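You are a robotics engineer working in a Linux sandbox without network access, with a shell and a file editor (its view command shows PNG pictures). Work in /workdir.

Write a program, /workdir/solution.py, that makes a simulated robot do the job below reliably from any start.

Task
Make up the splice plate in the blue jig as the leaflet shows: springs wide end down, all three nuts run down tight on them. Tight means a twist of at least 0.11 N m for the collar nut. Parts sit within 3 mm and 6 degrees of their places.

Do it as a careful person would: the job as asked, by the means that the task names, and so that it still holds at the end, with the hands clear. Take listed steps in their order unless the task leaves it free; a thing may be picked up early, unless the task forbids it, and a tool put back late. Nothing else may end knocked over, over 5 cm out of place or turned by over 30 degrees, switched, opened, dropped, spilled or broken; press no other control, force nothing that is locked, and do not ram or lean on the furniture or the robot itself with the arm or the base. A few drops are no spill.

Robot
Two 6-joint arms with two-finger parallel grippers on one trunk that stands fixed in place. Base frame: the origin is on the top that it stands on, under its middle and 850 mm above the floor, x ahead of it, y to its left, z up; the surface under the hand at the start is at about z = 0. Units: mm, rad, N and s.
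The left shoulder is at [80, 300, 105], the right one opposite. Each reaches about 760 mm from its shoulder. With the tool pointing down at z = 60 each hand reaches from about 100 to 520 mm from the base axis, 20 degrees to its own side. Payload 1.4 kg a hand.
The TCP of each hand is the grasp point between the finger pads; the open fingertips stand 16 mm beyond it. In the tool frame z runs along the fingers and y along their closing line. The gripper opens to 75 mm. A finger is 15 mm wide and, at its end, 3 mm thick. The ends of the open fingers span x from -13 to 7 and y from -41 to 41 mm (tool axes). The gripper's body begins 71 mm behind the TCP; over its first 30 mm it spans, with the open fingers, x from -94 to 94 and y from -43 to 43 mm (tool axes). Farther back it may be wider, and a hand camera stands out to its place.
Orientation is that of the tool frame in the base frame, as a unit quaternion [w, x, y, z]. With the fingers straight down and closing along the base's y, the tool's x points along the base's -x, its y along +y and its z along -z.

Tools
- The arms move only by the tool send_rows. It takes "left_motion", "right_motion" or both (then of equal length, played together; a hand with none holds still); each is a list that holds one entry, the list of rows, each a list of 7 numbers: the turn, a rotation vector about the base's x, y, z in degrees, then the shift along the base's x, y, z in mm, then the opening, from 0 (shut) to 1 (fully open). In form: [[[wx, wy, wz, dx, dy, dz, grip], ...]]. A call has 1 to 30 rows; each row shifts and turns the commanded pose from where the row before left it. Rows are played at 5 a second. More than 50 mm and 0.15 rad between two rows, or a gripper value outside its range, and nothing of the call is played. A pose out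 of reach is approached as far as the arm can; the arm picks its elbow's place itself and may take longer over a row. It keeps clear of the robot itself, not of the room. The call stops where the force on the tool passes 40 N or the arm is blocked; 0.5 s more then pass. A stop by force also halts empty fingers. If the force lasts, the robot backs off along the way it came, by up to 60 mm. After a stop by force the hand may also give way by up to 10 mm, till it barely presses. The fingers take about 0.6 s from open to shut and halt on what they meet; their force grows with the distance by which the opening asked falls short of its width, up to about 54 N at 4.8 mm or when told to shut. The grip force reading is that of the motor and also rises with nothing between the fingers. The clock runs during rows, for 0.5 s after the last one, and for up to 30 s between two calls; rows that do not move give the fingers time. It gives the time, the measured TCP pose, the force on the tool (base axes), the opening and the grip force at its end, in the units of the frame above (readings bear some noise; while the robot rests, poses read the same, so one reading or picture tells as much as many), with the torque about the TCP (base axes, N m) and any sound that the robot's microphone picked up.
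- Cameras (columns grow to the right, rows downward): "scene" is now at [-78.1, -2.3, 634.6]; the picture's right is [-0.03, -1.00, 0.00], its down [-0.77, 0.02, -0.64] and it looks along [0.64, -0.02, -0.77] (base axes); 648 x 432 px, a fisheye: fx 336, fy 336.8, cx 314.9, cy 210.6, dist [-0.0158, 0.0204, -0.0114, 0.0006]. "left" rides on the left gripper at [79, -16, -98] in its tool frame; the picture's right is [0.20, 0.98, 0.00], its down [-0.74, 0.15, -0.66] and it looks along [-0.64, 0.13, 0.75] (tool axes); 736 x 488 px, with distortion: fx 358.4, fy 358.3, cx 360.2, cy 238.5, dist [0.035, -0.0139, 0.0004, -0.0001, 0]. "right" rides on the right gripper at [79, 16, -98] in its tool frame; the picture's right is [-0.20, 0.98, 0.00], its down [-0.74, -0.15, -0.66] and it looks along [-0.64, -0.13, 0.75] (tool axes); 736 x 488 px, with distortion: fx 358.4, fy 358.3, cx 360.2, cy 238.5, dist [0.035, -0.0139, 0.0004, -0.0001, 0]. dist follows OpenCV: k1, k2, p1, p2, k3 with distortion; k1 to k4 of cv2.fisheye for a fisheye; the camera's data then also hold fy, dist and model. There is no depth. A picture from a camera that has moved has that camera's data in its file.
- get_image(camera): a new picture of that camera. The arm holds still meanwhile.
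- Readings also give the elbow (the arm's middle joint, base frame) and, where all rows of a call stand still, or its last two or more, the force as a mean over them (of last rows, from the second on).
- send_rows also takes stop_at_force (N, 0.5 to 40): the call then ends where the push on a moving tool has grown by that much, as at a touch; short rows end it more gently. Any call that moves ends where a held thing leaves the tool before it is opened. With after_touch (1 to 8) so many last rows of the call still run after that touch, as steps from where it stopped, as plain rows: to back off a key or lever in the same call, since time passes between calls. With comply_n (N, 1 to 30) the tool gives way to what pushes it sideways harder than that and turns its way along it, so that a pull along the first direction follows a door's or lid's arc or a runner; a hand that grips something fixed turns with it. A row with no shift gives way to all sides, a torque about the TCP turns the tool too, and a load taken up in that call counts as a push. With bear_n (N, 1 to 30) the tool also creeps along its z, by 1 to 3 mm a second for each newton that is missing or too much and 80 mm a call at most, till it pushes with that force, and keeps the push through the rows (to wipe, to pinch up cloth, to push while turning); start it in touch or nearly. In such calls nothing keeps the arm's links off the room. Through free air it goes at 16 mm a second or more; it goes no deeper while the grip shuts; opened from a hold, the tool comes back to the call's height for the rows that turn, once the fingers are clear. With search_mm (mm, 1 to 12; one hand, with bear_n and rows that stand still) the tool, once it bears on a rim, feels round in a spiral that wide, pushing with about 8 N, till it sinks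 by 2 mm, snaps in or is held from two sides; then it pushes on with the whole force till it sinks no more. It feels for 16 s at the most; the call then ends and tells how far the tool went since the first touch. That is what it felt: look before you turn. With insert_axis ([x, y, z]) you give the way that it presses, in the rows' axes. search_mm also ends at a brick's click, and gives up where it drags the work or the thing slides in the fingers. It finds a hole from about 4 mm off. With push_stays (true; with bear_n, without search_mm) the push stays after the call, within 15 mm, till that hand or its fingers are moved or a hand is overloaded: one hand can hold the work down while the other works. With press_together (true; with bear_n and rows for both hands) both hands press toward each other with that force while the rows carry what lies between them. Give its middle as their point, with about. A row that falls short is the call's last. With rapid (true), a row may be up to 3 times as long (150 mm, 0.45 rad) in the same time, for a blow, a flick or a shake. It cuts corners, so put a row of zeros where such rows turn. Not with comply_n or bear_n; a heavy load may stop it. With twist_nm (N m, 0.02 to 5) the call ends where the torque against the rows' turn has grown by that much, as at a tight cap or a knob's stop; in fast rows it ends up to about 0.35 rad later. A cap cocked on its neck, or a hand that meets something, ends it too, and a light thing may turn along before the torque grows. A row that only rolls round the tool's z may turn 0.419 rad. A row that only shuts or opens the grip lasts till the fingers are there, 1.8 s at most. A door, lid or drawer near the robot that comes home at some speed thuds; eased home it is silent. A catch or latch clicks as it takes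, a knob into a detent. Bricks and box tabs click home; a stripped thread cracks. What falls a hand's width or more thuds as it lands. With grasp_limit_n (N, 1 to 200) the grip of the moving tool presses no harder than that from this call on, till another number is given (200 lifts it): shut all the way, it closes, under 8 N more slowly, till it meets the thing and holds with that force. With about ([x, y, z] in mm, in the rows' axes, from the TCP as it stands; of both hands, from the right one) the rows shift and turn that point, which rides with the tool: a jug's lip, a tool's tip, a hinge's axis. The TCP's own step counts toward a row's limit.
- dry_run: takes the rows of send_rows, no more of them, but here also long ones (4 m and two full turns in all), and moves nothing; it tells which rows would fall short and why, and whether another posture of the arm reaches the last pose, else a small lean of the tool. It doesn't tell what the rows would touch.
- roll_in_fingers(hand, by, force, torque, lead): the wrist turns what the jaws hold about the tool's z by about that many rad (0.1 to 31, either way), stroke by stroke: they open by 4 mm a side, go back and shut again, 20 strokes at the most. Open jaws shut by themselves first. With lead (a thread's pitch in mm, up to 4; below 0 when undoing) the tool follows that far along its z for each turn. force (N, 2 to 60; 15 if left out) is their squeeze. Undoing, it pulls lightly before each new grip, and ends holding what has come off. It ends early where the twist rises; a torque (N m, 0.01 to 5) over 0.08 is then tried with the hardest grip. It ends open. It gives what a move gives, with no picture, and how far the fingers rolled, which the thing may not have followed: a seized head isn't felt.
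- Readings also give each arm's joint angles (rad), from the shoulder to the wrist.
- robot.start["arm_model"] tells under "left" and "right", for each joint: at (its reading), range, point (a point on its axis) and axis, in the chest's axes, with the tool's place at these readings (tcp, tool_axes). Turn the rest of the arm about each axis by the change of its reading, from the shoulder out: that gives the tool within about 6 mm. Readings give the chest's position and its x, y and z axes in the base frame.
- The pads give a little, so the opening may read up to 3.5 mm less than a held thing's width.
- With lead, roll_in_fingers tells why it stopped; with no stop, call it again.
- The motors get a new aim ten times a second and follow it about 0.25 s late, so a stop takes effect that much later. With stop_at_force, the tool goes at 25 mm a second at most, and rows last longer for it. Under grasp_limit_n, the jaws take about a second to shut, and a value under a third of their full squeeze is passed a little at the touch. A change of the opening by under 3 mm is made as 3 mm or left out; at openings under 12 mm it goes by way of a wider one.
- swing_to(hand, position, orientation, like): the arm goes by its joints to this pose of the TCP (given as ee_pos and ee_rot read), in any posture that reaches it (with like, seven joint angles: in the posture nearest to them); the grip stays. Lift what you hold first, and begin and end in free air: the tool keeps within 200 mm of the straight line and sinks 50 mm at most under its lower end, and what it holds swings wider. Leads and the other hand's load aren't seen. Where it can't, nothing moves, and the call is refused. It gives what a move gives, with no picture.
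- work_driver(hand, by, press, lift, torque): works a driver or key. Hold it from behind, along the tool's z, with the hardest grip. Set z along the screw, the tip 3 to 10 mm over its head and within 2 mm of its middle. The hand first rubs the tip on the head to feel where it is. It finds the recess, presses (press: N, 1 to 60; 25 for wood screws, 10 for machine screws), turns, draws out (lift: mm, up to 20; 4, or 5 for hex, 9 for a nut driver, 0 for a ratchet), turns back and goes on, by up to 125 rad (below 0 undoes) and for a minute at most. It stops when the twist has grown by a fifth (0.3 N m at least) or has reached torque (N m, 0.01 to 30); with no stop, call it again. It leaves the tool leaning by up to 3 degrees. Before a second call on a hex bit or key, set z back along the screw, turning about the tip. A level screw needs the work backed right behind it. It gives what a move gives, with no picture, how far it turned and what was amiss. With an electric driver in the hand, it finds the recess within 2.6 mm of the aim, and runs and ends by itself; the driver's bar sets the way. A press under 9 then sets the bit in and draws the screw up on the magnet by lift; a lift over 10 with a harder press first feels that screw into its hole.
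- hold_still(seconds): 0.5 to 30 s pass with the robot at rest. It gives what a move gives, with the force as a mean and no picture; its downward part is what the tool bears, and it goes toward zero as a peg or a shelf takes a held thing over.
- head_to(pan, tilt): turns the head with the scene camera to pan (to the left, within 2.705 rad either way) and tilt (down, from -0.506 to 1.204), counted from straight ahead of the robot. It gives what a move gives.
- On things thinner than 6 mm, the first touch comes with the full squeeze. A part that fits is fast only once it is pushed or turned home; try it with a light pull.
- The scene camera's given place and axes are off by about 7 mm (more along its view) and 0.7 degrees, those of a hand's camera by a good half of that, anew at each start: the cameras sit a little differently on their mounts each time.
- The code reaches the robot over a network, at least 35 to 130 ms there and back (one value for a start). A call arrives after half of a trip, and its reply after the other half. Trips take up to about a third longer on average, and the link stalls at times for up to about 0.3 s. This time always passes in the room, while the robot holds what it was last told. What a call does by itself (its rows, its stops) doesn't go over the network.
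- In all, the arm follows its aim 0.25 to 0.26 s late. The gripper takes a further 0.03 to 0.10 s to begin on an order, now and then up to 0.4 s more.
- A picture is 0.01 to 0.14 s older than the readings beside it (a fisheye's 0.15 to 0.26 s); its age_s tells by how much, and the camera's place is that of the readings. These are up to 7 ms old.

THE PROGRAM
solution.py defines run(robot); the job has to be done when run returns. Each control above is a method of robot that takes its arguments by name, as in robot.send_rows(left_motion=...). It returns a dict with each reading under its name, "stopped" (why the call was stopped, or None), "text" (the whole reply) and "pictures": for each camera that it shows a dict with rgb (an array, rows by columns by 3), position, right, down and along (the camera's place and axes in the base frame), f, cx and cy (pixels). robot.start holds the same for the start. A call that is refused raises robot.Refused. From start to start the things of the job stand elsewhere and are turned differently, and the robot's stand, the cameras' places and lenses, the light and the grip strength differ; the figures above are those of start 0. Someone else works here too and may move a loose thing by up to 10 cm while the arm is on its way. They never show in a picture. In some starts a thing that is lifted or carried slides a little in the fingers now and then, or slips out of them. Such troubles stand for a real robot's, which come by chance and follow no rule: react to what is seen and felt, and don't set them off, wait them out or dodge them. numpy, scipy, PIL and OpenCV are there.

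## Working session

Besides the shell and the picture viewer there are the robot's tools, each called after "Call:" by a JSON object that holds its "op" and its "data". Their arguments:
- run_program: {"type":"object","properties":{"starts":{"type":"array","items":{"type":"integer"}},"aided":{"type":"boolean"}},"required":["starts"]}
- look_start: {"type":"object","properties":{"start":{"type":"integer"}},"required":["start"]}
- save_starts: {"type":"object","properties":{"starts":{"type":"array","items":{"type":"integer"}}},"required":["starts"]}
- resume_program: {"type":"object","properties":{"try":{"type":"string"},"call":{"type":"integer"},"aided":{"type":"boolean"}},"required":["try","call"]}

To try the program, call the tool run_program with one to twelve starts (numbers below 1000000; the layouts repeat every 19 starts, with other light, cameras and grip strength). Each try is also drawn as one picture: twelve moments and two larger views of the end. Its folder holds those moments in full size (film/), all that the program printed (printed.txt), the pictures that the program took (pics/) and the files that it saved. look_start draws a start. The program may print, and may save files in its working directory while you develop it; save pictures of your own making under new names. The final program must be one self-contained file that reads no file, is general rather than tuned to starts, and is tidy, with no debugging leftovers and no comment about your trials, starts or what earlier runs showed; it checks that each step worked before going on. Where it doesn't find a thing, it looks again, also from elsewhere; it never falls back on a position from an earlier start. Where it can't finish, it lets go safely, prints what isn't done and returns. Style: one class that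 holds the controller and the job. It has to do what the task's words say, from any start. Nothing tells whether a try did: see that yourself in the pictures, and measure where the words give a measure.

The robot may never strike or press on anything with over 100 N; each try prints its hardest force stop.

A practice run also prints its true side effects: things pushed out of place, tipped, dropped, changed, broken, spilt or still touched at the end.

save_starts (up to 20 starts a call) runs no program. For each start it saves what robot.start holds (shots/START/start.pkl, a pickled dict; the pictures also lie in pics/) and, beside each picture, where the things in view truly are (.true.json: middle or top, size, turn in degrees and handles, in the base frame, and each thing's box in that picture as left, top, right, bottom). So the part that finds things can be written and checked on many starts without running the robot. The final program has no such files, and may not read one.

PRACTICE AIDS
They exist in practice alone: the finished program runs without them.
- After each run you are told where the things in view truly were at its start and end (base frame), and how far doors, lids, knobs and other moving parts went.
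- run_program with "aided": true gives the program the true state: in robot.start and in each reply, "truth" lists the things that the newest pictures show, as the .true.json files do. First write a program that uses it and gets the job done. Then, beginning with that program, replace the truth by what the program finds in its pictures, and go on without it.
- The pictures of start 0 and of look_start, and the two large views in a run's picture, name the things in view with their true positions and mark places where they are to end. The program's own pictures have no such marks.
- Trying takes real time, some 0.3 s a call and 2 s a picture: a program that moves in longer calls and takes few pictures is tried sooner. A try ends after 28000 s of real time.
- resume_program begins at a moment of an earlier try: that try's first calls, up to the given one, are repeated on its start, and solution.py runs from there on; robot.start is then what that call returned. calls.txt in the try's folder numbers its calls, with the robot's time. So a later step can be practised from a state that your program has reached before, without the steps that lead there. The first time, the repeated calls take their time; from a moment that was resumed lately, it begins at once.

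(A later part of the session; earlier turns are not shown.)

```bash
cd /workdir/src; cat 70_measure.py 50_job.py 35_recognise.py
```

```text
    # --------------------------------------------------------------------------------- measuring

    @staticmethod
    def refit(view, thing, screen=None):
        """A loose thing fitted anew, near to where and how it was last seen."""
        kind, level = thing.kind, abs(thing.pose[2, 2]) > 0.99
        poses = [pose_of(thing.pose[:3, 3], rotation) for family in kind.attitudes for rotation in family
                 if level and rotation[2, 2] * thing.pose[2, 2] > 0.98]
        poses = poses or [nudged(thing.pose, np.r_[0, 0, 0, 0, 0, yaw]) for yaw in (-4, 0, 4)]
        tilt = 0.7 if level else 4
        return best_fit(view, kind, poses, shift_grid(13, 1), (3, 3, 2, tilt, tilt, 15), screen)

    def locate(self, view, thing, doubt=False):
        """Measures a loose thing in a close picture that does not hide it; in doubt, also how it may lie otherwise."""
        kind, screen = thing.kind, self.screen(view.arm, view.tool)
        if shown_share(view, thing, screen) < 0.5 and not any(has_entered(thing, place) for place in POCKETS):
            return
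        rest = view if kind is PLATE or on_jig(thing) else self.quiet(view, thing)
        best = self.refit(rest, thing, screen)
        enough = FAIR if on_jig(thing) else SURE if not doubt else 0.75 if lean_of(thing.pose) < 8 else np.inf
        if best.match < enough:
            other = (find_plate(view) if kind is PLATE else
                     recognise(self.quiet(view, thing), middle(kind, thing.pose), [kind], self.ground, 16))
            best = other if other.match > max(FAINT, best.match - 0.04 * doubt) else best
        if best.match < FAINT and (best.match < TRACE or thing.match < FAIR or is_bare_board(view, best)):
            self.forget(thing)
            self.scan(view)
            raise RuntimeError(f'the {kind.name} is no longer where it was seen')
        same = np.linalg.norm(middle(kind, best.pose) - middle(kind, thing.pose)) < 8
        thing.pose, thing.match = best.pose, max(best.match, same * thing.match)
        # A thing that was misjudged from afar may be known twice.
        for other in without(self.loose, thing):
            if other.kind is kind and gap(other.pose, thing.pose) < 70 and shown_share(view, other, screen) > 0.8:
                if self.refit(hushed(view, fixture_edges(), [thing]), other, screen).match < TRACE:
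                    self.loose = without(self.loose, other)

    def forget(self, thing):
        """Drops a thing from those that are known; if it was surely there, it is sought round that place."""
        self.loose = without(self.loose, thing)
        self.vacated.append(middle(thing.kind, thing.pose))
        if thing.match > FAIR:
            self.lost_at[thing.kind.name] = self.vacated[-1]

    def check_load(self, view):
        """Measures how the held part lies in the fingers, in which it may have slid or swung; returns the match."""
        arm, tool = view.arm, view.tool
        kind, pose = arm.held.kind, tool @ arm.held.pose
        bare = SimpleNamespace(**{**vars(view), 'clear': np.ones_like(view.clear)})
        others = self.screen(arm, tool, arm.held)

        def screen(points):
            return np.minimum(finger_solid(apply(inverse(tool), points), view.opening) - 0.8, others(points))

        across, pad = tool[:3, 1], backed(tool, 3 - FINGER_TIP)
        down = unit(-EZ + across[2] * across)
        axes = np.array([np.cross(across, down), across, down]).T
        sigmas = (2, 0.5, 1.5, 0.7, 2.5, 4 if kind in (BOLT, SPRING) else 0.7)
        depths, yaws = (range(-6, 31, 3), (-20, 0, 20)) if kind is BOLT else (range(-6, 10, 3), [0])
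        best = refined(bare, kind, pose, sigmas, screen, axes)
        for slides, pitches, margin in ((depths if kind is BOLT else [0], [0], 0.04), (depths, [0], 0.1),
                                        (depths, [-4, 4] if kind is PLATE else [-30, -14, 14, 30], 0.14)):
            if margin < 0.1 or best.match < 0.38:
                starts = [nudged(pad, np.r_[slide * down, pitch * across]) @ inverse(pad) @ pose
                          @ pose_of(rotation=turn(EZ, yaw)) for slide, pitch, yaw in product(slides, pitches, yaws)]
                other = best_fit(bare, kind, starts, shift_grid(5, 0.7, [axes[:, 0]]), sigmas, screen, axes)
                best = other if other.match > max(best.match + margin, FAINT) else best
        if best.match > TRACE:
            arm.held.pose = inverse(tool) @ best.pose
        return best.match

    def check_bolt(self, view, place):
        """Measures where the tip of the bolt at a place is, by what shows of it above the other parts."""
        bolt, *above = [thing for thing in self.fitted if thing.place == place or thing.kind is PLATE]
        top = max(thing.kind.seat + thing.kind.height for thing in above)
        others = self.screen(view.arm, view.tool, bolt)
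        upright = pose_of((*bolt.pose[:2, 3], BOLT.seat), turn(EZ, 90))
        fit = refined(view, BOLT, upright, (1.2, 1.2, 0.3, 0.3, 0.3, 2),
                      lambda points: np.minimum(others(points), points[..., 2] - top - 1))
        if fit.match > 0.3:
            bolt.pose = fit.pose
        return apply(bolt.pose, EZ * BOLT.height)[:2]

    def check_seat(self, view, kind, place):
        """The part of this kind as a picture shows it at a place: on its seat, or stuck on its way there."""
        screen = self.screen(view.arm, view.tool, self.fitted_at(kind, place))
        rotations = kind.attitudes[0] if kind in (SPRING, NUT) else [turn(EZ, 90)]
        heights = np.arange(kind.seat, NUT_DOWN - 1, -2.5) if kind is NUT else [kind.seat]
        poses = [pose_of((0, place, height), rotation) for height, rotation in product(heights, rotations)]
        sigmas = (2, 2, 1.5 if kind is NUT else 0.3, 0.7, 0.7, 15 if len(rotations) > 1 else 2)
        seated = best_fit(view, kind, poses, shift_grid(2 if kind in (BOLT, NUT) else 5, 0.7), sigmas, screen)
        if kind is not BOLT:
            return seated
        poses = [nudged(pose_of((0, place, height), turn(EZ, 90)), np.r_[0, 0, 0, turn_step])
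                 for height, turn_step in product((FRAME_TOP - 4, FRAME_TOP), shift_grid(20, 10))]
        stuck = best_fit(view, kind, poses, shift_grid(4, 1), (2, 2, 1, 4, 4, 6), screen)
        return stuck if stuck.match > seated.match + 0.06 else seated

    def inspect_place(self, kind, place, *views):
        """The part of this kind at a place, by these pictures and by as many more from other sides as it takes."""
        sights = [self.check_seat(view, kind, place) for view in views]
        for swing, end in zip(SWINGS[::-1], (105, -105, 0)):
            if sum(sight.match > FAIR for sight in sights) < kind.sights:
                view = self.inspect_point(np.array([0, place + end * (kind is PLATE), kind.seat + 10]), 190, swing)
                if view:
                    sights.append(self.check_seat(view, kind, place))
        return merged(sights)

# ------------------------------------------------------------------------------------------ job

class SpliceJob:
    """Drives both arms through the leaflet's steps, checking each with the hand cameras."""

    def __init__(self, robot):
        self.robot = robot
        self.troubles = (RuntimeError, ValueError, cv2.error, robot.Refused)
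        self.reading = robot.start
        self.stand = np.eye(4)
        self.state = np.zeros(3 + 2 * len(ERROR_SIGMAS))
        self.covariance = np.diag(np.r_[12.0, 12.0, 2.0, ERROR_SIGMAS, ERROR_SIGMAS] ** 2)
        self.arms = []
        for index, side in enumerate(('left', 'right')):
            first = 3 + index * len(ERROR_SIGMAS)
            arm = SimpleNamespace(side=side, base=np.array(robot.start['arm_model'][side]['point'][0][:2]),
                                  errors=slice(first, first + len(ERROR_SIGMAS)), trim=np.eye(4), grip=1.0,
                                  calibrated=False, held=None, parked=False, last_view=pose_of(EZ * 999))
            arm.mount = inverse(self.read_pose(arm)) @ camera_pose(robot.start['pictures'][side])
            self.arms.append(arm)
        self.loose, self.fitted, self.vacated, self.lost_at, self.turning = [], [], [], {}, None
        self.unseen, self.tried, self.touch_ups, self.reviewed = dict.fromkeys(SWINGS, LOOKOUTS), [], Counter(), set()

    # ------------------------------------------------------------------ readings and calibration

    def read_pose(self, arm):
        w, x, y, z = self.reading[f'{arm.side}_ee_rot']
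        return pose_of(self.reading[f'{arm.side}_ee_pos'], Rotation.from_quat([x, y, z, w]).as_matrix())

    def opening(self, arm):
        return self.reading[f'{arm.side}_width']

    def footing(self, state):
        """The robot's base frame within the jig's frame."""
        return pose_of((*state[:2], 0), spin(2, np.radians(state[2]))) @ self.stand

    def modelled(self, arm, joints, state):
        errors = state[arm.errors]
        true = tool_pose(arm.base, joints + joint_errors(joints, errors))
        return self.footing(state) @ true @ pose_of(errors[10:])

    def tool(self, arm):
        """Where the tool truly is."""
        return arm.trim @ self.modelled(arm, joints_for(arm.base, self.read_pose(arm)), self.state)

    def joints_at(self, arm, pose):
        """The joint readings at which the tool truly has this pose."""
        errors = self.state[arm.errors]
        true = joints_for(arm.base, inverse(arm.trim @ self.footing(self.state)) @ pose @ pose_of(-errors[10:]))
        return true - joint_errors(true - joint_errors(true, errors), errors)

    def look(self, arm):
        """Takes a picture with the hand's camera and corrects the arm's model by what is fixed in it."""
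        picture = self.robot.get_image(camera=arm.side)['pictures'][arm.side]
        arm.trim = np.eye(4)
        view = make_view(picture, arm.mount)
        self.mask_gripper(view, self.opening(arm))
        view.arm = arm
        self.register(view)
        arm.last_view = view.tool
        return view

    @staticmethod
    def mask_gripper(view, opening):
        """Marks what the gripper hides in a view whose pose is still that in the tool frame."""
        rail = [(x, y, z) for x in (10, -95) for y in (-opening / 2 - 26, opening / 2 + 26) for z in (-57, -68)]
        solids = [finger_corners(opening, side)[:, i:i + 2].reshape(-1, 3)
                  for side in (-1, 1) for i in range(len(FINGER_Z) - 1)]
        for corners in solids + [rail]:
            cv2.fillConvexPoly(view.clear, cv2.convexHull(project(view, corners).round().astype(np.int32)), 0)
        view.clear = cv2.erode(view.clear, np.ones((9, 9), np.uint8))

    def calibrate_mount(self, arm, pictures):
        """Finds how the camera sits on the hand from pictures of the open fingers; tells whether it did."""
        edges = finger_edges(self.opening(arm))
        views = [make_view(picture, arm.mount) for picture in pictures]
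        grain = cv2.GaussianBlur(np.mean([view.grain for view in views], 0), (0, 0), 1.2)
        right, down, along = arm.mount[:3, :3].T
        found = [(match, shift + depth * along) for depth in np.arange(-32, 32.1, 2) for match, shift in best_shifts(
            views[0], placed(pose_of(depth * along), edges), shift_grid(15, 0.5, (right, down)), grain)]
        fingers = pose_of(max(found, key=lambda best: best[0])[1])
        fingers = fit_pose(views, lambda view, pose: placed(pose, edges), fingers, fingers,
                           spread(5, 5, 5, 0.3, 0.3, 0.3), (4, 3, 2, 2, 2))
        if min(max(support(view, half)[0] for view in views) for half in np.split(placed(fingers, edges), 2)) < 0.55:
            return False
        arm.mount = inverse(fingers) @ arm.mount
        return True

    def register(self, view):
        """Sets the view's pose by the jig and the board in it: one Kalman update of the arm's model."""
        arm = view.arm
        joints = joints_for(arm.base, self.read_pose(arm))
        expected = self.modelled(arm, joints, self.state)
        slopes = np.zeros((6, len(self.state)))
        for index in [0, 1, 2, *range(arm.errors.start, arm.errors.stop)]:
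            changed = self.modelled(arm, joints, self.state + 0.01 * np.eye(len(self.state))[index])
            slopes[:, index] = step_between(expected, changed) / 0.01
        doubt = slopes @ self.covariance @ slopes.T + np.diag(np.square([1.0, 1.0, 1.0, 0.3, 0.3, 0.3]))
        stiffness = np.linalg.inv(doubt)
        view.pose = expected @ arm.mount
        eye, solid = view.pose[:3, 3], self.screen(arm, expected)
        board = unhidden(board_edges(), eye, solid, 300)
        border, fine = unhidden(blue_edges(eye), eye, solid, 60), unhidden(jig_edges(eye), eye, solid, 60)
        marks = np.vstack([fine, board, *self.bolt_marks(view, expected)])
        blue, green = blueness(view), greenness(view)
        widest = np.clip(4 * np.sqrt(np.trace(doubt[:3, :3])), 20, 60)
        tool = expected
        for reach in [*np.geomspace(widest, 5, 2 + int(widest / 10)), 4, 4, 3, 2, 2]:
            sets = [(border, blue), (board, green)] if reach > 4 else [(marks, None)]
            found = [find_edges(view, edges, reach, shade) for edges, shade in sets]
            found = [(points, distance, -gradient) for points, distance, gradient in found]
            step, information = solve_step(found, tool[:3, 3], stiffness, step_between(expected, tool), reach / 2.5)
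            tool = nudged(tool, step)
            view.pose = tool @ arm.mount
        view.anchored = support(view, fine)[0] > 0.4
        if arm.calibrated or view.anchored:
            gain = self.covariance @ slopes.T
            self.state = self.state + gain @ stiffness @ step_between(expected, tool)
            self.covariance -= gain @ information @ np.linalg.inv(np.eye(6) + doubt @ information) @ gain.T
            arm.trim = tool @ inverse(self.modelled(arm, joints, self.state))
        view.tool = self.tool(arm)
        view.pose = view.tool @ arm.mount
        view.opening = self.opening(arm)

    def bolt_marks(self, view, tool):
        """The edges of the fitted bolts above the washers: marks near the work when the plate hides the jig."""
        for bolt in self.fitted:
            if bolt.kind is BOLT and bolt.place != self.turning:
                pose = pose_of((0, bolt.place, BOLT.seat), turn(EZ, 90))
                edges = part_edges(view, BOLT, pose, self.screen(view.arm, tool, bolt))
                yield edges[edges[:, 2] > SPRING.seat + 4]

    def screen(self, arm, tool, but=None):
        """The solid of all that is known to hide things from a hand's camera."""
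        things = [(thing.kind, thing.pose) for thing in self.fitted if thing is not but]
        if arm.held and arm.held is not but:
            things.append((arm.held.kind, tool @ arm.held.pose))

        def solid(points):
            return np.min([jig_solid(points), leaflet_solid(points) - 4]
                          + [kind.solid(apply(inverse(pose), points)) - 1 for kind, pose in things], 0)
        return solid

def busy_spots(view):
    """Points about the board where the picture has strong edges in all directions, the busiest first."""
    strong = np.clip((np.linalg.norm(view.grain, axis=2) - 0.45) / 0.3, 0, 1) * view.clear
    grain = view.grain * strong[..., None]
    busy = (cv2.GaussianBlur(np.linalg.norm(grain, axis=2), (0, 0), 11)
            - np.linalg.norm(cv2.GaussianBlur(grain, (0, 0), 11), axis=2))
    peaks = np.argwhere((busy > 0.1) & (busy == cv2.dilate(busy, np.ones((31, 31)))))
    spots = [back_project(view, peak[::-1], 20.0) for peak in sorted(peaks, key=lambda peak: -busy[tuple(peak)])]
    eye = view.pose[:3, 3]
    return [spot for spot in spots if np.linalg.norm(spot - eye) < 350 and about_board(spot) < 0
            and spot[0] < BOARD_X[1] and leaflet_solid(np.linspace(spot, eye, 20)).min() > 0]


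def well_seen(view, points):
    """Which of these points a picture shows from near by and with room round them."""
    eye = view.pose[:3, 3]
    framed = np.all([in_sight(view, project(view, points + shift)) for shift in [*shift_grid(25, 25), EZ * 45]], 0)
    unscreened = leaflet_solid(np.linspace(points, eye, 20)).min(0) > 0
    return framed & unscreened & (np.linalg.norm(points - eye, axis=1) < 300)


def hull_mask(view, things):
    """The part of a picture that these things take up."""
    mask = np.zeros_like(view.clear)
    for thing in things:
        cv2.fillConvexPoly(mask, cv2.convexHull(project(view, points_on(thing)).round().astype(np.int32)), 1)
    return mask


def hushed(view, edges, things):
    """A view in which these known edges and things count for nothing."""
    edges, _, normals = trace(view, edges)
    ends = [project(view, edges[:, :3] + along * edges[:, 3:]).round().astype(int).tolist() for along in (-2, 2)]
    explained = cv2.dilate(hull_mask(view, things), np.ones((7, 7), np.uint8)).astype(np.float32)
    sectors = np.round(np.arctan2(normals[:, 1], normals[:, 0]) * 8 / np.pi) % 8
    for sector in np.unique(sectors):
        band = np.zeros_like(view.clear)
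        for index in np.flatnonzero(sectors == sector):
            cv2.line(band, ends[0][index], ends[1][index], 1, 6)
        alike = unit(view.grain) @ [np.cos(sector * np.pi / 4), np.sin(sector * np.pi / 4)]
        explained = np.maximum(explained, band * np.clip((alike - 0.4) / 0.4, 0, 1))
    grain = (view.grain * (1 - explained[..., None])).astype(np.float32)
    return SimpleNamespace(**{**vars(view), 'grain': grain, 'soft_grain': cv2.GaussianBlur(grain, (0, 0), 1.0)})


def resting(view, kind, rotation, spot, height):
    """The pose of a part that lies at this height, with its middle where the camera sees the spot."""
    pose = pose_of((0, 0, 0), rotation)
    pose[2, 3] = height - lowest(kind, pose)
    centre, ray = middle(kind, pose), spot - view.pose[:3, 3]
    return shifted(pose, spot + ray * (centre[2] - spot[2]) / ray[2] - centre)


def refined(view, kind, pose, sigmas, screen=None, axes=np.eye(3)):
    """A part fitted to the picture from a near pose, with how well it matches (1 at best)."""
    centre = pose_of(EZ * kind.height / 2)

    def edges_of(_view, centred):
        return part_edges(view, kind, centred @ inverse(centre), screen)

    prior, stiffness = pose @ centre, spread(*sigmas, axes=axes)
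    pose = fit_pose([view], edges_of, prior, prior, stiffness)
    match = np.mean(support(view, edges_of(view, pose)))
    # A picture tells the distance only by the size, which blur falsifies: lean on the prior for it.
    ray = pose[:3, 3] - view.pose[:3, 3]
    pull = stiffness[:3, :3] @ ray
    pose = shifted(pose, ray * (pull @ (prior - pose)[:3, 3]) / (pull @ ray + 1 / SIZE_DOUBT ** 2))
    return SimpleNamespace(kind=kind, pose=pose @ inverse(centre), match=match, eye=view.pose[:3, 3], failures=0)


def matches(view, kind, poses, shifts, screen=None):
    """Each pose at the one of these shifts that suits the picture best, the best first."""
    found = [(match, shifted(pose, shift)) for pose in poses
             for match, shift in best_shifts(view, part_edges(view, kind, pose, screen), shifts, view.soft_grain)]
    return [pose for _, pose in sorted(found, key=lambda item: -item[0])]


def best_of(things):
    return max(things, key=lambda thing: thing.match, default=NOTHING)


def merged(sights):
    """The best of several sights of a part, moved to where they agree; each tells little along its line of sight."""
    best = best_of(sights)
    good = [sight for sight in sights if sight.match > max(FAINT, best.match - 0.2)]
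    if good:
        rays = [unit((sight.pose[:3, 3] - sight.eye)[:2]) for sight in good]
        weights = [np.eye(2) - 0.92 * np.outer(ray, ray) for ray in rays]
        best.pose[:2, 3] = np.linalg.solve(sum(weights), sum(w @ sight.pose[:2, 3] for w, sight in zip(weights, good)))
    return best


def best_fit(view, kind, poses, shifts, sigmas, screen=None, axes=np.eye(3)):
    """The best fit of a part near one of these poses, shifted by one of these shifts."""
    return best_of(refined(view, kind, pose, sigmas, screen, axes)
                   for pose in matches(view, kind, poses, shifts, screen)[:3])


def shown_share(view, thing, screen):
    """How much of a thing's outline is in the picture, and hidden neither by the hand nor by a screen."""
    shown = trace(view, part_edges(view, thing.kind, thing.pose, screen))[0]
    return len(shown) / len(part_edges(view, thing.kind, thing.pose))


def is_bare_board(view, thing):
    """Whether the picture shows mostly the green board where a thing should be."""
    return cv2.mean(greenness(view), hull_mask(view, [thing]))[0] > 0.62


def can_rest(kind, pose, height, ground):
    """Whether the ground has this height under a part, and leaves room for it."""
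    foot = np.r_[middle(kind, pose)[:2], height - 1]
    around = foot + shift_grid(9, 3)
    surface = (ground(around) < 0) & (ground(around + EZ * 3) > 0)
    return (surface.any() and (ground(foot + shift_grid(6, 6)) < 0).any()
            and ground(apply(pose, skin(kind.edges))).min() > -6.5)


def fits_on(view, kind, roughs, heights, ground, weight):
    """A part fitted from rough poses, set on each of the heights where it can rest; its match is weighted."""
    for rough, height in product(roughs, heights):
        pose = resting(view, kind, rough[:3, :3], middle(kind, rough), height)
        if can_rest(kind, pose, height, ground):
            tilt = 0.5 if lean_of(pose) % 180 == 0 else 8 if weight == PROPPED else 3
            thing = refined(view, kind, pose, (3, 3, tilt / 4 + 0.7, tilt, tilt, 15))
            thing.pose = resting(view, kind, thing.pose[:3, :3], middle(kind, thing.pose), height)
            thing.match, thing.weight, thing.rough, thing.height = thing.match * weight, weight, rough, height
            points = points_on(thing)
            propped = ground(points[points[:, 2] > height + 6]).min(initial=99) < 5.5
            if ground(points).min() > -6.5 and (propped or weight != PROPPED):
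                yield thing


def polished(view, thing, ground):
    """A fitted part after a finer search round it."""
    kind, owns = thing.kind, (0, 90, 180, 270) if thing.kind is SPRING else (0, 30) if thing.kind is NUT else [0]
    poses = [resting(view, kind, turn(EZ, yaw) @ thing.rough[:3, :3] @ turn(EZ, own), middle(kind, thing.pose),
                     thing.height) for yaw, own in product((-30, -15, -6, 0, 6, 15, 30), owns)]
    roughs = matches(view, kind, poses, shift_grid(6, 0.8))[:3]
    return best_of([thing, *fits_on(view, kind, roughs, [thing.height], ground, thing.weight)])


def recognise(view, spot, kinds, ground, reach=20):
    """The part of one of these kinds that lies at a spot in the picture, in whatever way."""
    around = spot * [1, 1, 0] + shift_grid(36, 9)
    uneven = any(np.ptp(np.sign(ground(around + EZ * (height + 2)))) for height in GROUND_HEIGHTS)
    families = ([(kind, kind.attitudes[0], 1.0) for kind in kinds]
                + [(kind, family, FALLEN) for kind in kinds for family in kind.attitudes[1:]]
                + [(kind, family, PROPPED) for kind in kinds for family in kind.propped if uneven])
    found = []
    for kind, rotations, weight in families:
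        if weight == 1 or best_of(found).match < 0.72:
            poses = [resting(view, kind, rotation, spot, BOARD_TOP) for rotation in rotations]
            roughs = matches(view, kind, poses, shift_grid(reach + kind.height / 2.5, 1.5))[:2]
            found.append(best_of(fits_on(view, kind, roughs, GROUND_HEIGHTS, ground, weight)))
    least = max(0.2, best_of(found).match - 0.2)
    found = sorted((thing for thing in found if thing.match > least), key=lambda thing: -thing.match)[:5]
    found = [polished(view, thing, ground) for thing in found if not is_bare_board(view, thing)]
    # Of fits that match about as well, the one that accounts for more of the picture's edges is right.
    strong = np.clip((np.linalg.norm(view.grain, axis=2) - 0.45) / 0.3, 0, 1) * view.clear
    covered = [strong[hull_mask(view, [thing]) > 0].sum() + 1 for thing in found]
    merits = [thing.match + 0.3 * cover / max(covered) for thing, cover in zip(found, covered)]
    return found[np.argmax(merits)] if found else NOTHING


def find_plate(view):
    """The plate where it lies level in a picture."""
    found = []
    for height in (BATTEN_TOP, STRIP_TOP, BOARD_TOP, FRAME_TOP):
        match, pose = plate_in(view, height)
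        if match > 0.35:
            poses = [nudged(pose, np.r_[0, 0, 0, 0, 0, yaw]) for yaw in (-3, 0, 3)]
            plate = best_fit(view, PLATE, poses, shift_grid(13, 1), (3, 3, 1, 0.7, 0.7, 15))
            if plate.kind and abs(fixtures_solid(apply(plate.pose, PLATE_UNDERSIDE)).min()) < 3:
                found.append(plate)
    return best_of(found)
```

```bash
cd /workdir/src; cat 30_vision.py 25_parts.py
```

```text
# --------------------------------------------------------------------------------------- vision

EDGE_WEIGHT, SIZE_DOUBT = 0.5, 0.013
# The weights of a match for a part that does not stand upright.
FALLEN, PROPPED = 0.95, 0.92


def make_view(picture, pose):
    """A picture with its camera's pose and the maps that outlines are matched against."""
    rgb = np.asarray(picture['rgb'], np.float32)
    log = np.log(cv2.GaussianBlur(rgb, (0, 0), 0.7) + 25)
    gx, gy = cv2.Sobel(log, -1, 1, 0, scale=1 / 8), cv2.Sobel(log, -1, 0, 1, scale=1 / 8)
    energy = (gx * gx + gy * gy).sum(2)
    floor = max(0.02, 3 * np.sqrt(np.median(energy)))
    grain = np.dstack([(gx * gx - gy * gy).sum(2), 2 * (gx * gy).sum(2)]) / (energy + floor ** 2)[..., None]
    return SimpleNamespace(
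        pose=pose, log=log, floor=floor, grain=grain, soft_grain=cv2.GaussianBlur(grain, (0, 0), 1.0),
        focal=np.array([picture['f'], picture.get('fy', picture['f'])]),
        centre=np.array([picture['cx'], picture['cy']]),
        dist=np.array(picture.get('dist', np.zeros(5)), float),
        fisheye=picture.get('model') == 'fisheye', clear=np.ones(log.shape[:2], np.uint8))


def camera_pose(picture):
    axes = np.array([picture['right'], picture['down'], picture['along']], float).T
    return pose_of(picture['position'], Rotation.from_matrix(axes).as_matrix())


def project(view, points):
    """The pixels of points; those far outside the field of view land outside the picture."""
    local = apply(inverse(view.pose), points)
    x, y = (local[..., i] / np.maximum(local[..., 2], 1.0) for i in (0, 1))
    r2 = x * x + y * y
    if view.fisheye:
        radius = np.sqrt(r2) + 1e-9
        angle = np.arctan(radius)
        gain = angle * np.polyval(np.r_[view.dist[3::-1], 1], angle ** 2) / radius
        return np.stack([x * gain, y * gain], -1) * view.focal + view.centre
    k1, k2, p1, p2, k3 = view.dist
    x, y, r2 = np.clip(x, -5, 5), np.clip(y, -5, 5), np.minimum(r2, 2.5)
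    gain = 1 + r2 * (k1 + r2 * (k2 + r2 * k3))
    return np.stack([x * gain + 2 * p1 * x * y + p2 * (r2 + 2 * x * x),
                     y * gain + p1 * (r2 + 2 * y * y) + 2 * p2 * x * y], -1) * view.focal + view.centre


def back_project(view, pixel, height):
    """The point at this height that a hand camera sees at a pixel."""
    matrix = np.array([[view.focal[0], 0, view.centre[0]], [0, view.focal[1], view.centre[1]], EZ])
    ideal = cv2.undistortPoints(np.array([[pixel]], float), matrix, view.dist).ravel()
    ray = view.pose[:3, :3] @ np.r_[ideal, 1]
    return view.pose[:3, 3] + ray * (height - view.pose[2, 3]) / min(ray[2], -1e-3)


def sample(image, pixels):
    """The image's values at a two-dimensional array of pixels; zero outside the image."""
    return cv2.remap(image, pixels.astype(np.float32), None, cv2.INTER_LINEAR)


def in_sight(view, pixels):
    column, row = np.round(pixels).astype(int).T
    height, width = view.clear.shape
    inside = (column > 3) & (column < width - 4) & (row > 3) & (row < height - 4)
    inside[inside] = view.clear[row[inside], column[inside]] > 0
    return inside


def blueness(view):
    return np.clip((view.log[..., 2] - np.maximum(view.log[..., 0], view.log[..., 1]) - 0.08) / 0.25, 0, 1)


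def greenness(view):
    red, green, blue = np.moveaxis(view.log, -1, 0)
    return np.clip(np.minimum(green - red - 0.05, green - blue + 0.03) / 0.12, 0, 1)


def steeliness(view):
    warmth = np.clip((view.log[..., 0] - view.log[..., 2] - 0.25) / 0.2, 0, 1)
    return (1 - np.max([greenness(view), blueness(view), warmth], 0)) * view.clear


def trace(view, edges):
    """The edge points in sight, with their pixels and the edges' normals in the picture."""
    pixels = project(view, edges[:, :3])
    seen = in_sight(view, pixels)
    edges, pixels = edges[seen], pixels[seen]
    along = unit(project(view, edges[:, :3] + 0.5 * edges[:, 3:]) - pixels)
    return edges, pixels, np.c_[-along[:, 1], along[:, 0]]


def grain_match(grain, pixels, normals):
    """For each row of pixels, how well the picture's edges run across the normals (-1 to 1)."""
    values = sample(grain, pixels)
    return values[..., 0] * (normals[:, 0] ** 2 - normals[:, 1] ** 2) + values[..., 1] * 2 * normals.prod(1)


def support(view, edges):
    """How well the edges in sight match the picture: in the mean, and in their worst direction."""
    shown, pixels, normals = trace(view, edges)
    if len(shown) < 8:
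        return 0.0, 0.0
    match = grain_match(view.grain, pixels[None], normals)[0]
    weights = (circle(1, 0, 16)[:8, :2] @ normals.T) ** 4
    worst = (weights @ match / (weights.sum(1) + 1)).min()
    return np.array([match.mean(), worst]) * min(1, 0.3 + len(shown) / len(edges))


def find_edges(view, edges, reach, shade=None):
    """Seeks the picture's edge across each edge point, within reach pixels.

    With a shade map the edge must be a step of that map, down toward the right of its direction.
    Returns the points, the distances to the edges found and their gradients by the points' places.
    """
    edges, pixels, normals = trace(view, edges)
    if len(edges) == 0:
        return np.zeros((0, 3)), np.zeros(0), np.zeros((0, 3))
    points = edges[:, :3]
    gradient = np.stack([((project(view, points + 0.2 * axis) - pixels) * normals).sum(1) / 0.2
                         for axis in np.eye(3)], -1)
    offsets = np.arange(-reach - 1.0, reach + 1.1, 0.5 if reach < 6 else 1.0)
    across = pixels[:, None] + offsets[:, None] * normals[:, None]
    image = view.log if shade is None else shade[..., None]
    ahead, aside = 0.8 * normals[:, None], normals[:, None, ::-1] * [1.1, -1.1]
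    rise = sum(sample(image, across + k * aside + ahead) - sample(image, across + k * aside - ahead)
               for k in (-1, 0, 1)) / 4.8
    if shade is None:
        strength, least = np.linalg.norm(rise, axis=2), view.floor
    else:
        strength, least = -np.sign((np.cross(edges[:, 3:], EZ) * gradient).sum(1))[:, None] * rise, 0.08
    before, peak, after = strength[:, :-2], strength[:, 1:-1], strength[:, 2:]
    merit = (np.minimum(peak, 3 * least) * ((peak > before) & (peak >= after) & (peak > least))
             * np.exp(-0.5 * (offsets[1:-1] / (0.7 * reach)) ** 2))
    rows = np.flatnonzero(merit.max(1) > 0)
    best = merit[rows].argmax(1)
    a, b, c = before[rows, best], peak[rows, best], after[rows, best]
    distance = offsets[best + 1] + 0.5 * (offsets[1] - offsets[0]) * (a - c) / (a - 2 * b + c)
    return points[rows], distance, gradient[rows]


def solve_step(found, origin, stiffness, offset, scale):
    """The robust step about origin that brings points onto their edges, and its information.

    The prior has this stiffness (inverse covariance) and lies at minus offset.
    """
    points, distance, gradient = (np.concatenate(column) for column in zip(*found))
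    jacobian = np.c_[gradient, np.radians(np.cross(points - origin, gradient))]
    step = np.zeros(6)
    for _ in range(5):
        weight = EDGE_WEIGHT / max(scale, 1) ** 2 / (1 + ((distance - jacobian @ step) / scale) ** 2) ** 2
        information = jacobian.T * weight @ jacobian
        step = np.linalg.solve(information + stiffness, jacobian.T * weight @ distance - stiffness @ offset)
    return step, information


def fit_pose(views, edges_of, pose, prior, stiffness, reaches=(4, 3, 2, 2)):
    """Refines a pose so that edges_of(view, pose) lies on the pictures' edges."""
    for reach in reaches:
        found = [find_edges(view, edges_of(view, pose), reach) for view in views]
        step, _ = solve_step(found, pose[:3, 3], stiffness, step_between(prior, pose), reach / 2.5)
        pose = nudged(pose, step)
    return pose


def spread(*sigmas, axes=np.eye(3)):
    """The stiffness of a prior with these standard deviations of shift and turn along the axes."""
    frame = np.kron(np.eye(2), axes)
    return frame @ np.diag(1 / np.square(sigmas)) @ frame.T


def best_shifts(view, edges, shifts, grain, count=1):
    """The shifts of a set of edges that match the picture best, each with its match."""
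    shown, pixels, normals = trace(view, edges)
    if len(shown) < max(8, 0.3 * len(edges)):
        return []
    middle = shown[:, :3].mean(0)
    flow = np.stack([project(view, shown[:, :3] + axis) - pixels for axis in np.eye(3)])
    far = project(view, middle + shifts) - project(view, middle)
    near = shifts @ (project(view, middle + np.eye(3)) - project(view, middle))
    moved = pixels + np.tensordot(shifts, flow, 1) + (far - near)[:, None]
    match = grain_match(grain, moved, normals).mean(1)
    best = []
    for _ in range(count):
        index = match.argmax()
        best.append((match[index], shifts[index]))
        match[np.linalg.norm(shifts - shifts[index], axis=1) < 3] = -1
    return best


def shift_grid(radius, step, axes=(EX, EY)):
    line = np.arange(-radius, radius + 1e-6, step) if radius else np.zeros(1)
    grid = np.stack(np.meshgrid(*[line] * len(axes)), -1).reshape(-1, len(axes))
    return grid[np.linalg.norm(grid, axis=1) <= radius + step / 2] @ np.array(axes)


def part_edges(view, kind, pose, screen=None):
    """The edges of a part at this pose that the view's camera can see."""
    eye = apply(inverse(pose), view.pose[:3, 3])
    edges = kind.edges(eye)
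    if kind is not SPRING:
        edges = unhidden(edges, eye, kind.solid, 45)
    edges = placed(pose, edges)
    return edges if screen is None else unhidden(edges, view.pose[:3, 3], screen, 70)


def mean_over(image, region):
    return cv2.filter2D(image, -1, region / region.sum())


def plan_search(view, shades, corners, height, yaws, match_of):
    """The best match and the pose of a flat pattern in maps of a picture, laid out as seen from above."""
    cell = 3.0
    xs, ys = (np.arange(low, high, cell) for low, high in zip(*corners))
    pixels = project(view, np.stack(np.meshgrid(xs, ys, [height], indexing='ij'), -1)[:, :, 0])
    maps, line = [sample(shade, pixels) for shade in shades], np.arange(-55, 56) * cell
    patch = np.stack(np.meshgrid(line, line, [0], indexing='ij'), -1)[:, :, 0]
    best = (0.0, np.eye(4))
    for yaw in yaws:
        match = match_of(patch @ turn(EZ, yaw), *maps)
        row, column = np.unravel_index(match.argmax(), match.shape)
        if match[row, column] > best[0]:
            best = (match[row, column], pose_of((xs[row], ys[column], 0), turn(EZ, yaw)))
    return best


def jig_in(view):
    """How well a picture from afar shows the jig (1 at best), and its frame within the robot's."""
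    def match_of(points, blue, green):
        outside = box(points, 36, 135, -99, 99)
        frames = np.min([box(points, 20, 30, -99, 99, y=y) for y in POCKETS], 0) < 0
        ring = (outside > 3) & (outside < 18)
        return ((mean_over(blue, (outside < 0) & ~frames) - mean_over(blue, ring) - mean_over(blue, frames) / 2)
                * np.sqrt(np.clip(mean_over(green, ring), 0, 1)))

    return plan_search(view, (blueness(view), greenness(view)), ((0, -900), (800, 900)), JIG_TOP - 4,
                       range(-45, 46, 3), match_of)


def plate_in(view, height):
    """How well a picture shows a long steel slab at this height, and its pose."""
    def match_of(points, steel):
        outside = box(points, 125, 24, -99, 99)
        return mean_over(steel, outside < 0) - mean_over(steel, (outside > 3) & (outside < 15))

    match, pose = plan_search(view, [steeliness(view)], ((-200, -560), (290, 560)), height + PLATE.height,
                              range(0, 180, 3), match_of)
    return match, shifted(pose, EZ * height)


# The parts. Each has its origin in the middle of its underside and its z axis upward when it is set in.

def bolt_solid(points):
    return np.minimum(box(points, 16, 5.8, 0, 9.5), tube(points, np.minimum(5.8, 56 - points[..., 2]), -9, 0, 52))


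def bolt_edges(eye):
    arc = np.radians(np.linspace(180, 90, 5))
    half = np.vstack([np.c_[6 * np.cos(arc) - 11, 6 * np.sin(arc)], (17, 6)])
    edges = [polyline(np.c_[np.vstack([half, -half]), np.full(12, z)], 2, closed=True) for z in (0, 9.5)]
    edges += [polyline([(*corner, 0), (*corner, 9.5)], 2) for corner in (half[-1], -half[-1])]
    brim = circle(5.9, 49.9, 16)
    brim = brim[brim[:, :2] @ unit(eye - EZ * 50)[:2] < 2]
    return np.vstack(edges + [flanks(5.9, 13, 50, eye), brim, circle(4.6, 52, 16)])


def plate_solid(points):
    holes = np.min([box(points, 9.2, 6.55, -9, 15, x) for x in POCKETS], 0)
    return np.maximum(box(points, 125, 24, 0, 6), -holes)


def plate_edges(_eye):
    return np.vstack([rectangle(0, 0, 125.2, 24.35, z, 4) for z in (0, 6)]
                     + [rectangle(x, 0, 9.2, 6.55, z, 2) for x in POCKETS for z in (0, 6)])


def washer_solid(points):
    return tube(points, np.interp(points[..., 2], [2.1, 3.1], [18, 17]), 8.4, 0, 2.4)


def washer_edges(_eye):
    return np.vstack([circle(18, 0, 44), circle(18, 2.5, 44), circle(17.3, 3.5, 44), circle(8.4, 0, 28),
                      circle(8.4, 2.6, 28)])


def spring_solid(points):
    return tube(points, 16 - 0.18 * points[..., 2], 13.6 - 0.18 * points[..., 2], 0, 22)


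def spring_edges(eye):
    """Those borders of the coil's wire that stand out against the background."""
    turns = np.linspace(0, 4.78, 330)
    radius, z = np.interp(turns, [0, 4.78], [14.85, 10.45]), np.interp(turns, [0.72, 4.06], [1.1, 21.2])
    wire = np.c_[radius * np.cos(2 * np.pi * turns), radius * np.sin(2 * np.pi * turns), z]
    rays, along = unit(wire - eye), unit(wire[2::2] - wire[:-2:2])
    aside = unit(np.cross(along, rays[1:-1:2]))
    points, along, aside = np.tile(wire[1:-1:2], (2, 1)), np.tile(along, (2, 1)), np.vstack([aside, -aside])
    nearest = np.minimum((unit(points + 1.8 * aside - eye) @ rays.T).max(1), 1)
    free = np.sqrt(2 - 2 * nearest) * np.linalg.norm(points - eye, axis=1) > 1.6
    return np.c_[points + aside, along][free]


def nut_solid(points):
    z = points[..., 2]
    flats = np.abs(points[..., :2] @ [[0, 0.866, 0.866], [1, 0.5, -0.5]]).max(-1) - 9
    bore = np.interp(z, [0, 1, 11.7, 13], [6.2, 5, 5, 6.2])
    return np.minimum(tube(points, np.interp(z, [1, 4.2], [13, 9]), bore, 0, 4.2),
                      np.maximum(flats, tube(points, 22 - np.maximum(z, 11.6), bore, 0, 13)))


def nut_edges(_eye):
    rim = circle(1, 0, 12)[:, :2] * np.tile([10.4, 9.0], 6)[:, None]
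    edges = [polyline(np.c_[rim, np.tile(z, 6)], 2, closed=True) for z in ((3.6, 4.2), (11.6, 12.75))]
    edges += [polyline([(*corner, 3.6), (*corner, 11.6)], 2.5) for corner in rim[::2]]
    return np.vstack(edges + [circle(13, 0, 36), circle(13, 1.1, 36), circle(5.05, 11.7, 20), circle(5.05, 1.3, 20)])


def attitudes(*families):
    """The ways a part may lie, from (tilt, step between the tilt's directions, turns about its own axis)."""
    return [[turn(EZ, direction) @ turn(EX, tilt) @ turn(EZ, own) for direction in range(0, 360, step) for own in turns]
            for tilt, step, turns in families]


def hold(width, step, level, bite, depth, cost=0.0, leans=range(-45, 46, 5)):
    """A way to grip a part across this width, every step degrees round it and at these leans to its axis.

    The level of the part lies a bite behind the fingertips, which go at most depth below that level.
    """
    return SimpleNamespace(width=width, step=step, level=level, bite=bite, depth=depth, cost=cost, leans=leans)


# Each kind of part:
# - looks the same after a turn of repeat degrees, and is squeezed with that many N;
# - lies in one of its attitudes (the first is upright), or propped on something;
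# - enters its place at the height mouth, twisted to and fro by twist if it sticks, and rests at seat;
# - is set in with the width of its first hold, and with the tool leaning by most_lean at most;
# - is measured there in that many sights, and set right if it lies more than slack (x, y) beside its place;
# - comes to stand when let go at one of the tilts rights_from, and lies on its side at the tilt side.

BOLT = SimpleNamespace(
    name='bolt', count=3, solid=bolt_solid, edges=bolt_edges, height=52, repeat=180, squeeze=50,
    attitudes=attitudes((0, 360, range(0, 180, 12)), (90, 12, [0]), (104, 15, [90])),
    propped=attitudes((72, 20, [0]), (108, 20, [0]), (22, 30, [90])),
    mouth=FRAME_TOP, twist=4, seat=POCKET_FLOOR, most_lean=0, sights=1, slack=(1.7, 1.7), rights_from=[0], side=90,
    holds=[hold(11.5, 15, 27, 8, 10, 0, range(-100, 101, 5)),
           hold(11.5, 15, 41, 6, 20, 4, [*range(-135, -5, 5), *range(10, 151, 5)])])
PLATE = SimpleNamespace(
    name='plate', count=1, solid=plate_solid, edges=plate_edges, height=6, repeat=180, squeeze=200, attitudes=[],
    mouth=BOLT_TOP, twist=0.7, seat=PLATE_SEAT, most_lean=30, sights=3, slack=(1.8, 1.8), rights_from=[],
    holds=[hold(48, 180, 3, 6, 8), hold(48, 180, 3, 2.7, 2.7, 6)])
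WASHER = SimpleNamespace(
    name='washer', count=3, solid=washer_solid, edges=washer_edges, height=3, repeat=15, squeeze=20,
    attitudes=attitudes((0, 360, [0])), propped=attitudes((22, 40, [0])),
    mouth=BOLT_TOP, twist=0, seat=PLATE_SEAT + 6, most_lean=25, sights=2, slack=(4.0, 2.0),
    rights_from=[0], side=None, holds=[hold(36, 15, 1.5, 4, 6), hold(36, 15, 1.5, 1.2, 1.2, 6)])
SPRING = SimpleNamespace(
    name='spring', count=3, solid=spring_solid, edges=spring_edges, height=22, repeat=15, squeeze=15,
    attitudes=attitudes((0, 45, [0]), (102, 20, [0, 180]), (180, 60, [0])), propped=attitudes((30, 30, [0, 120, 240])),
    mouth=BOLT_TOP, twist=0, seat=PLATE_SEAT + 9, most_lean=25, sights=3, slack=(1.6, 1.6),
    rights_from=[0, 15, -15, 30, -30], side=102, holds=[hold(30, 15, 8, 5, 5.5, 0, range(-175, 181, 5))])
NUT = SimpleNamespace(
    name='nut', count=3, solid=nut_solid, edges=nut_edges, height=13, repeat=60, squeeze=25,
    attitudes=attitudes((0, 360, [0, 15, 30, 45]), (180, 360, [0, 20, 40]), (110, 15, [0])),
    propped=attitudes((37, 30, [0, 30]), (145, 40, [0])),
    mouth=BOLT_TOP, twist=0, seat=BOLT_TOP - 0.5, most_lean=0, sights=1, rights_from=[0, 20, -20, 40, -40], side=110,
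    holds=[hold(19, 60, 8.5, 3.5, 3.8), hold(20, 15, 8.5, 3.5, 3.8, 7),
           hold(26, 30, 0.5, 3.5, 7, 0, [*range(-175, -55, 5), *range(60, 181, 5)])])
PLATE_UNDERSIDE = np.array(list(product(range(-120, 121, 4), range(-20, 21, 5), [0])))
PARTS, RINGS = (BOLT, PLATE, WASHER, SPRING, NUT), (WASHER, SPRING)
STEPS = [(kind, place) for kind in PARTS for place in (POCKETS if kind.count > 1 else [0.0])]
NOTHING = SimpleNamespace(kind=None, match=0.0)
TRACE, FAINT, FAIR, SURE = 0.26, 0.33, 0.45, 0.55
THREAD_LEAD, NUT_DOWN, TIGHT = 1.75, SPRING.seat + SPRING.height, 0.18


@lru_cache(None)
def outermost(edges_of):
    """The points on a part's edges as seen from two sides."""
    return np.vstack([edges_of(EX * 999)[:, :3], edges_of(EY * 999)[:, :3]])


@lru_cache(None)
def skin(edges_of):
    """A sparse set of points on a part."""
    points = outermost(edges_of)
    return points[np.unique(np.round(points / 5), axis=0, return_index=True)[1]]


def points_on(thing):
    return apply(thing.pose, skin(thing.kind.edges))


def without(things, one):
    return [thing for thing in things if thing is not one]


def middle(kind, pose):
    return apply(pose, EZ * kind.height / 2)


def clash(thing, other):
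    """Whether two things that were seen cannot both be there."""
    if PLATE in (thing.kind, other.kind):
        return thing.kind is other.kind
    return np.linalg.norm(middle(thing.kind, thing.pose) - middle(other.kind, other.pose)) < 21


def on_jig(thing):
    return jig_solid(np.r_[middle(thing.kind, thing.pose)[:2], BOARD_TOP]) < 0


def entry_height(kind):
    """The height of a part's underside below which its pocket or bolt holds it."""
    return max(kind.mouth - 4, kind.seat + 4.5)


def has_entered(thing, place):
    x, y, z = thing.pose[:3, 3]
    return lean_of(thing.pose) < 6 and np.hypot(x, y - place) < 7 and z < entry_height(thing.kind)


def is_down(thing, place):
    """Whether a part other than a nut lies on its seat."""
    return thing.kind is not NUT and has_entered(thing, place) and thing.pose[2, 3] < thing.kind.seat + 3


def sits(thing, place, leeway):
    """Whether a part lies on the middle of its seat."""
    offset = thing.pose[:2, 3] - (0, place)
    return is_down(thing, place) and np.linalg.norm(offset / np.add(thing.kind.slack, leeway)) < 1


def promising(thing):
    """Whether a thing that was seen is worth going on with, rather than looking for another."""
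    return thing.failures < 3 or thing.match > SURE


def lowest(kind, pose):
    """The height of a part's lowest point."""
    return apply(pose, outermost(kind.edges))[:, 2].min()
```

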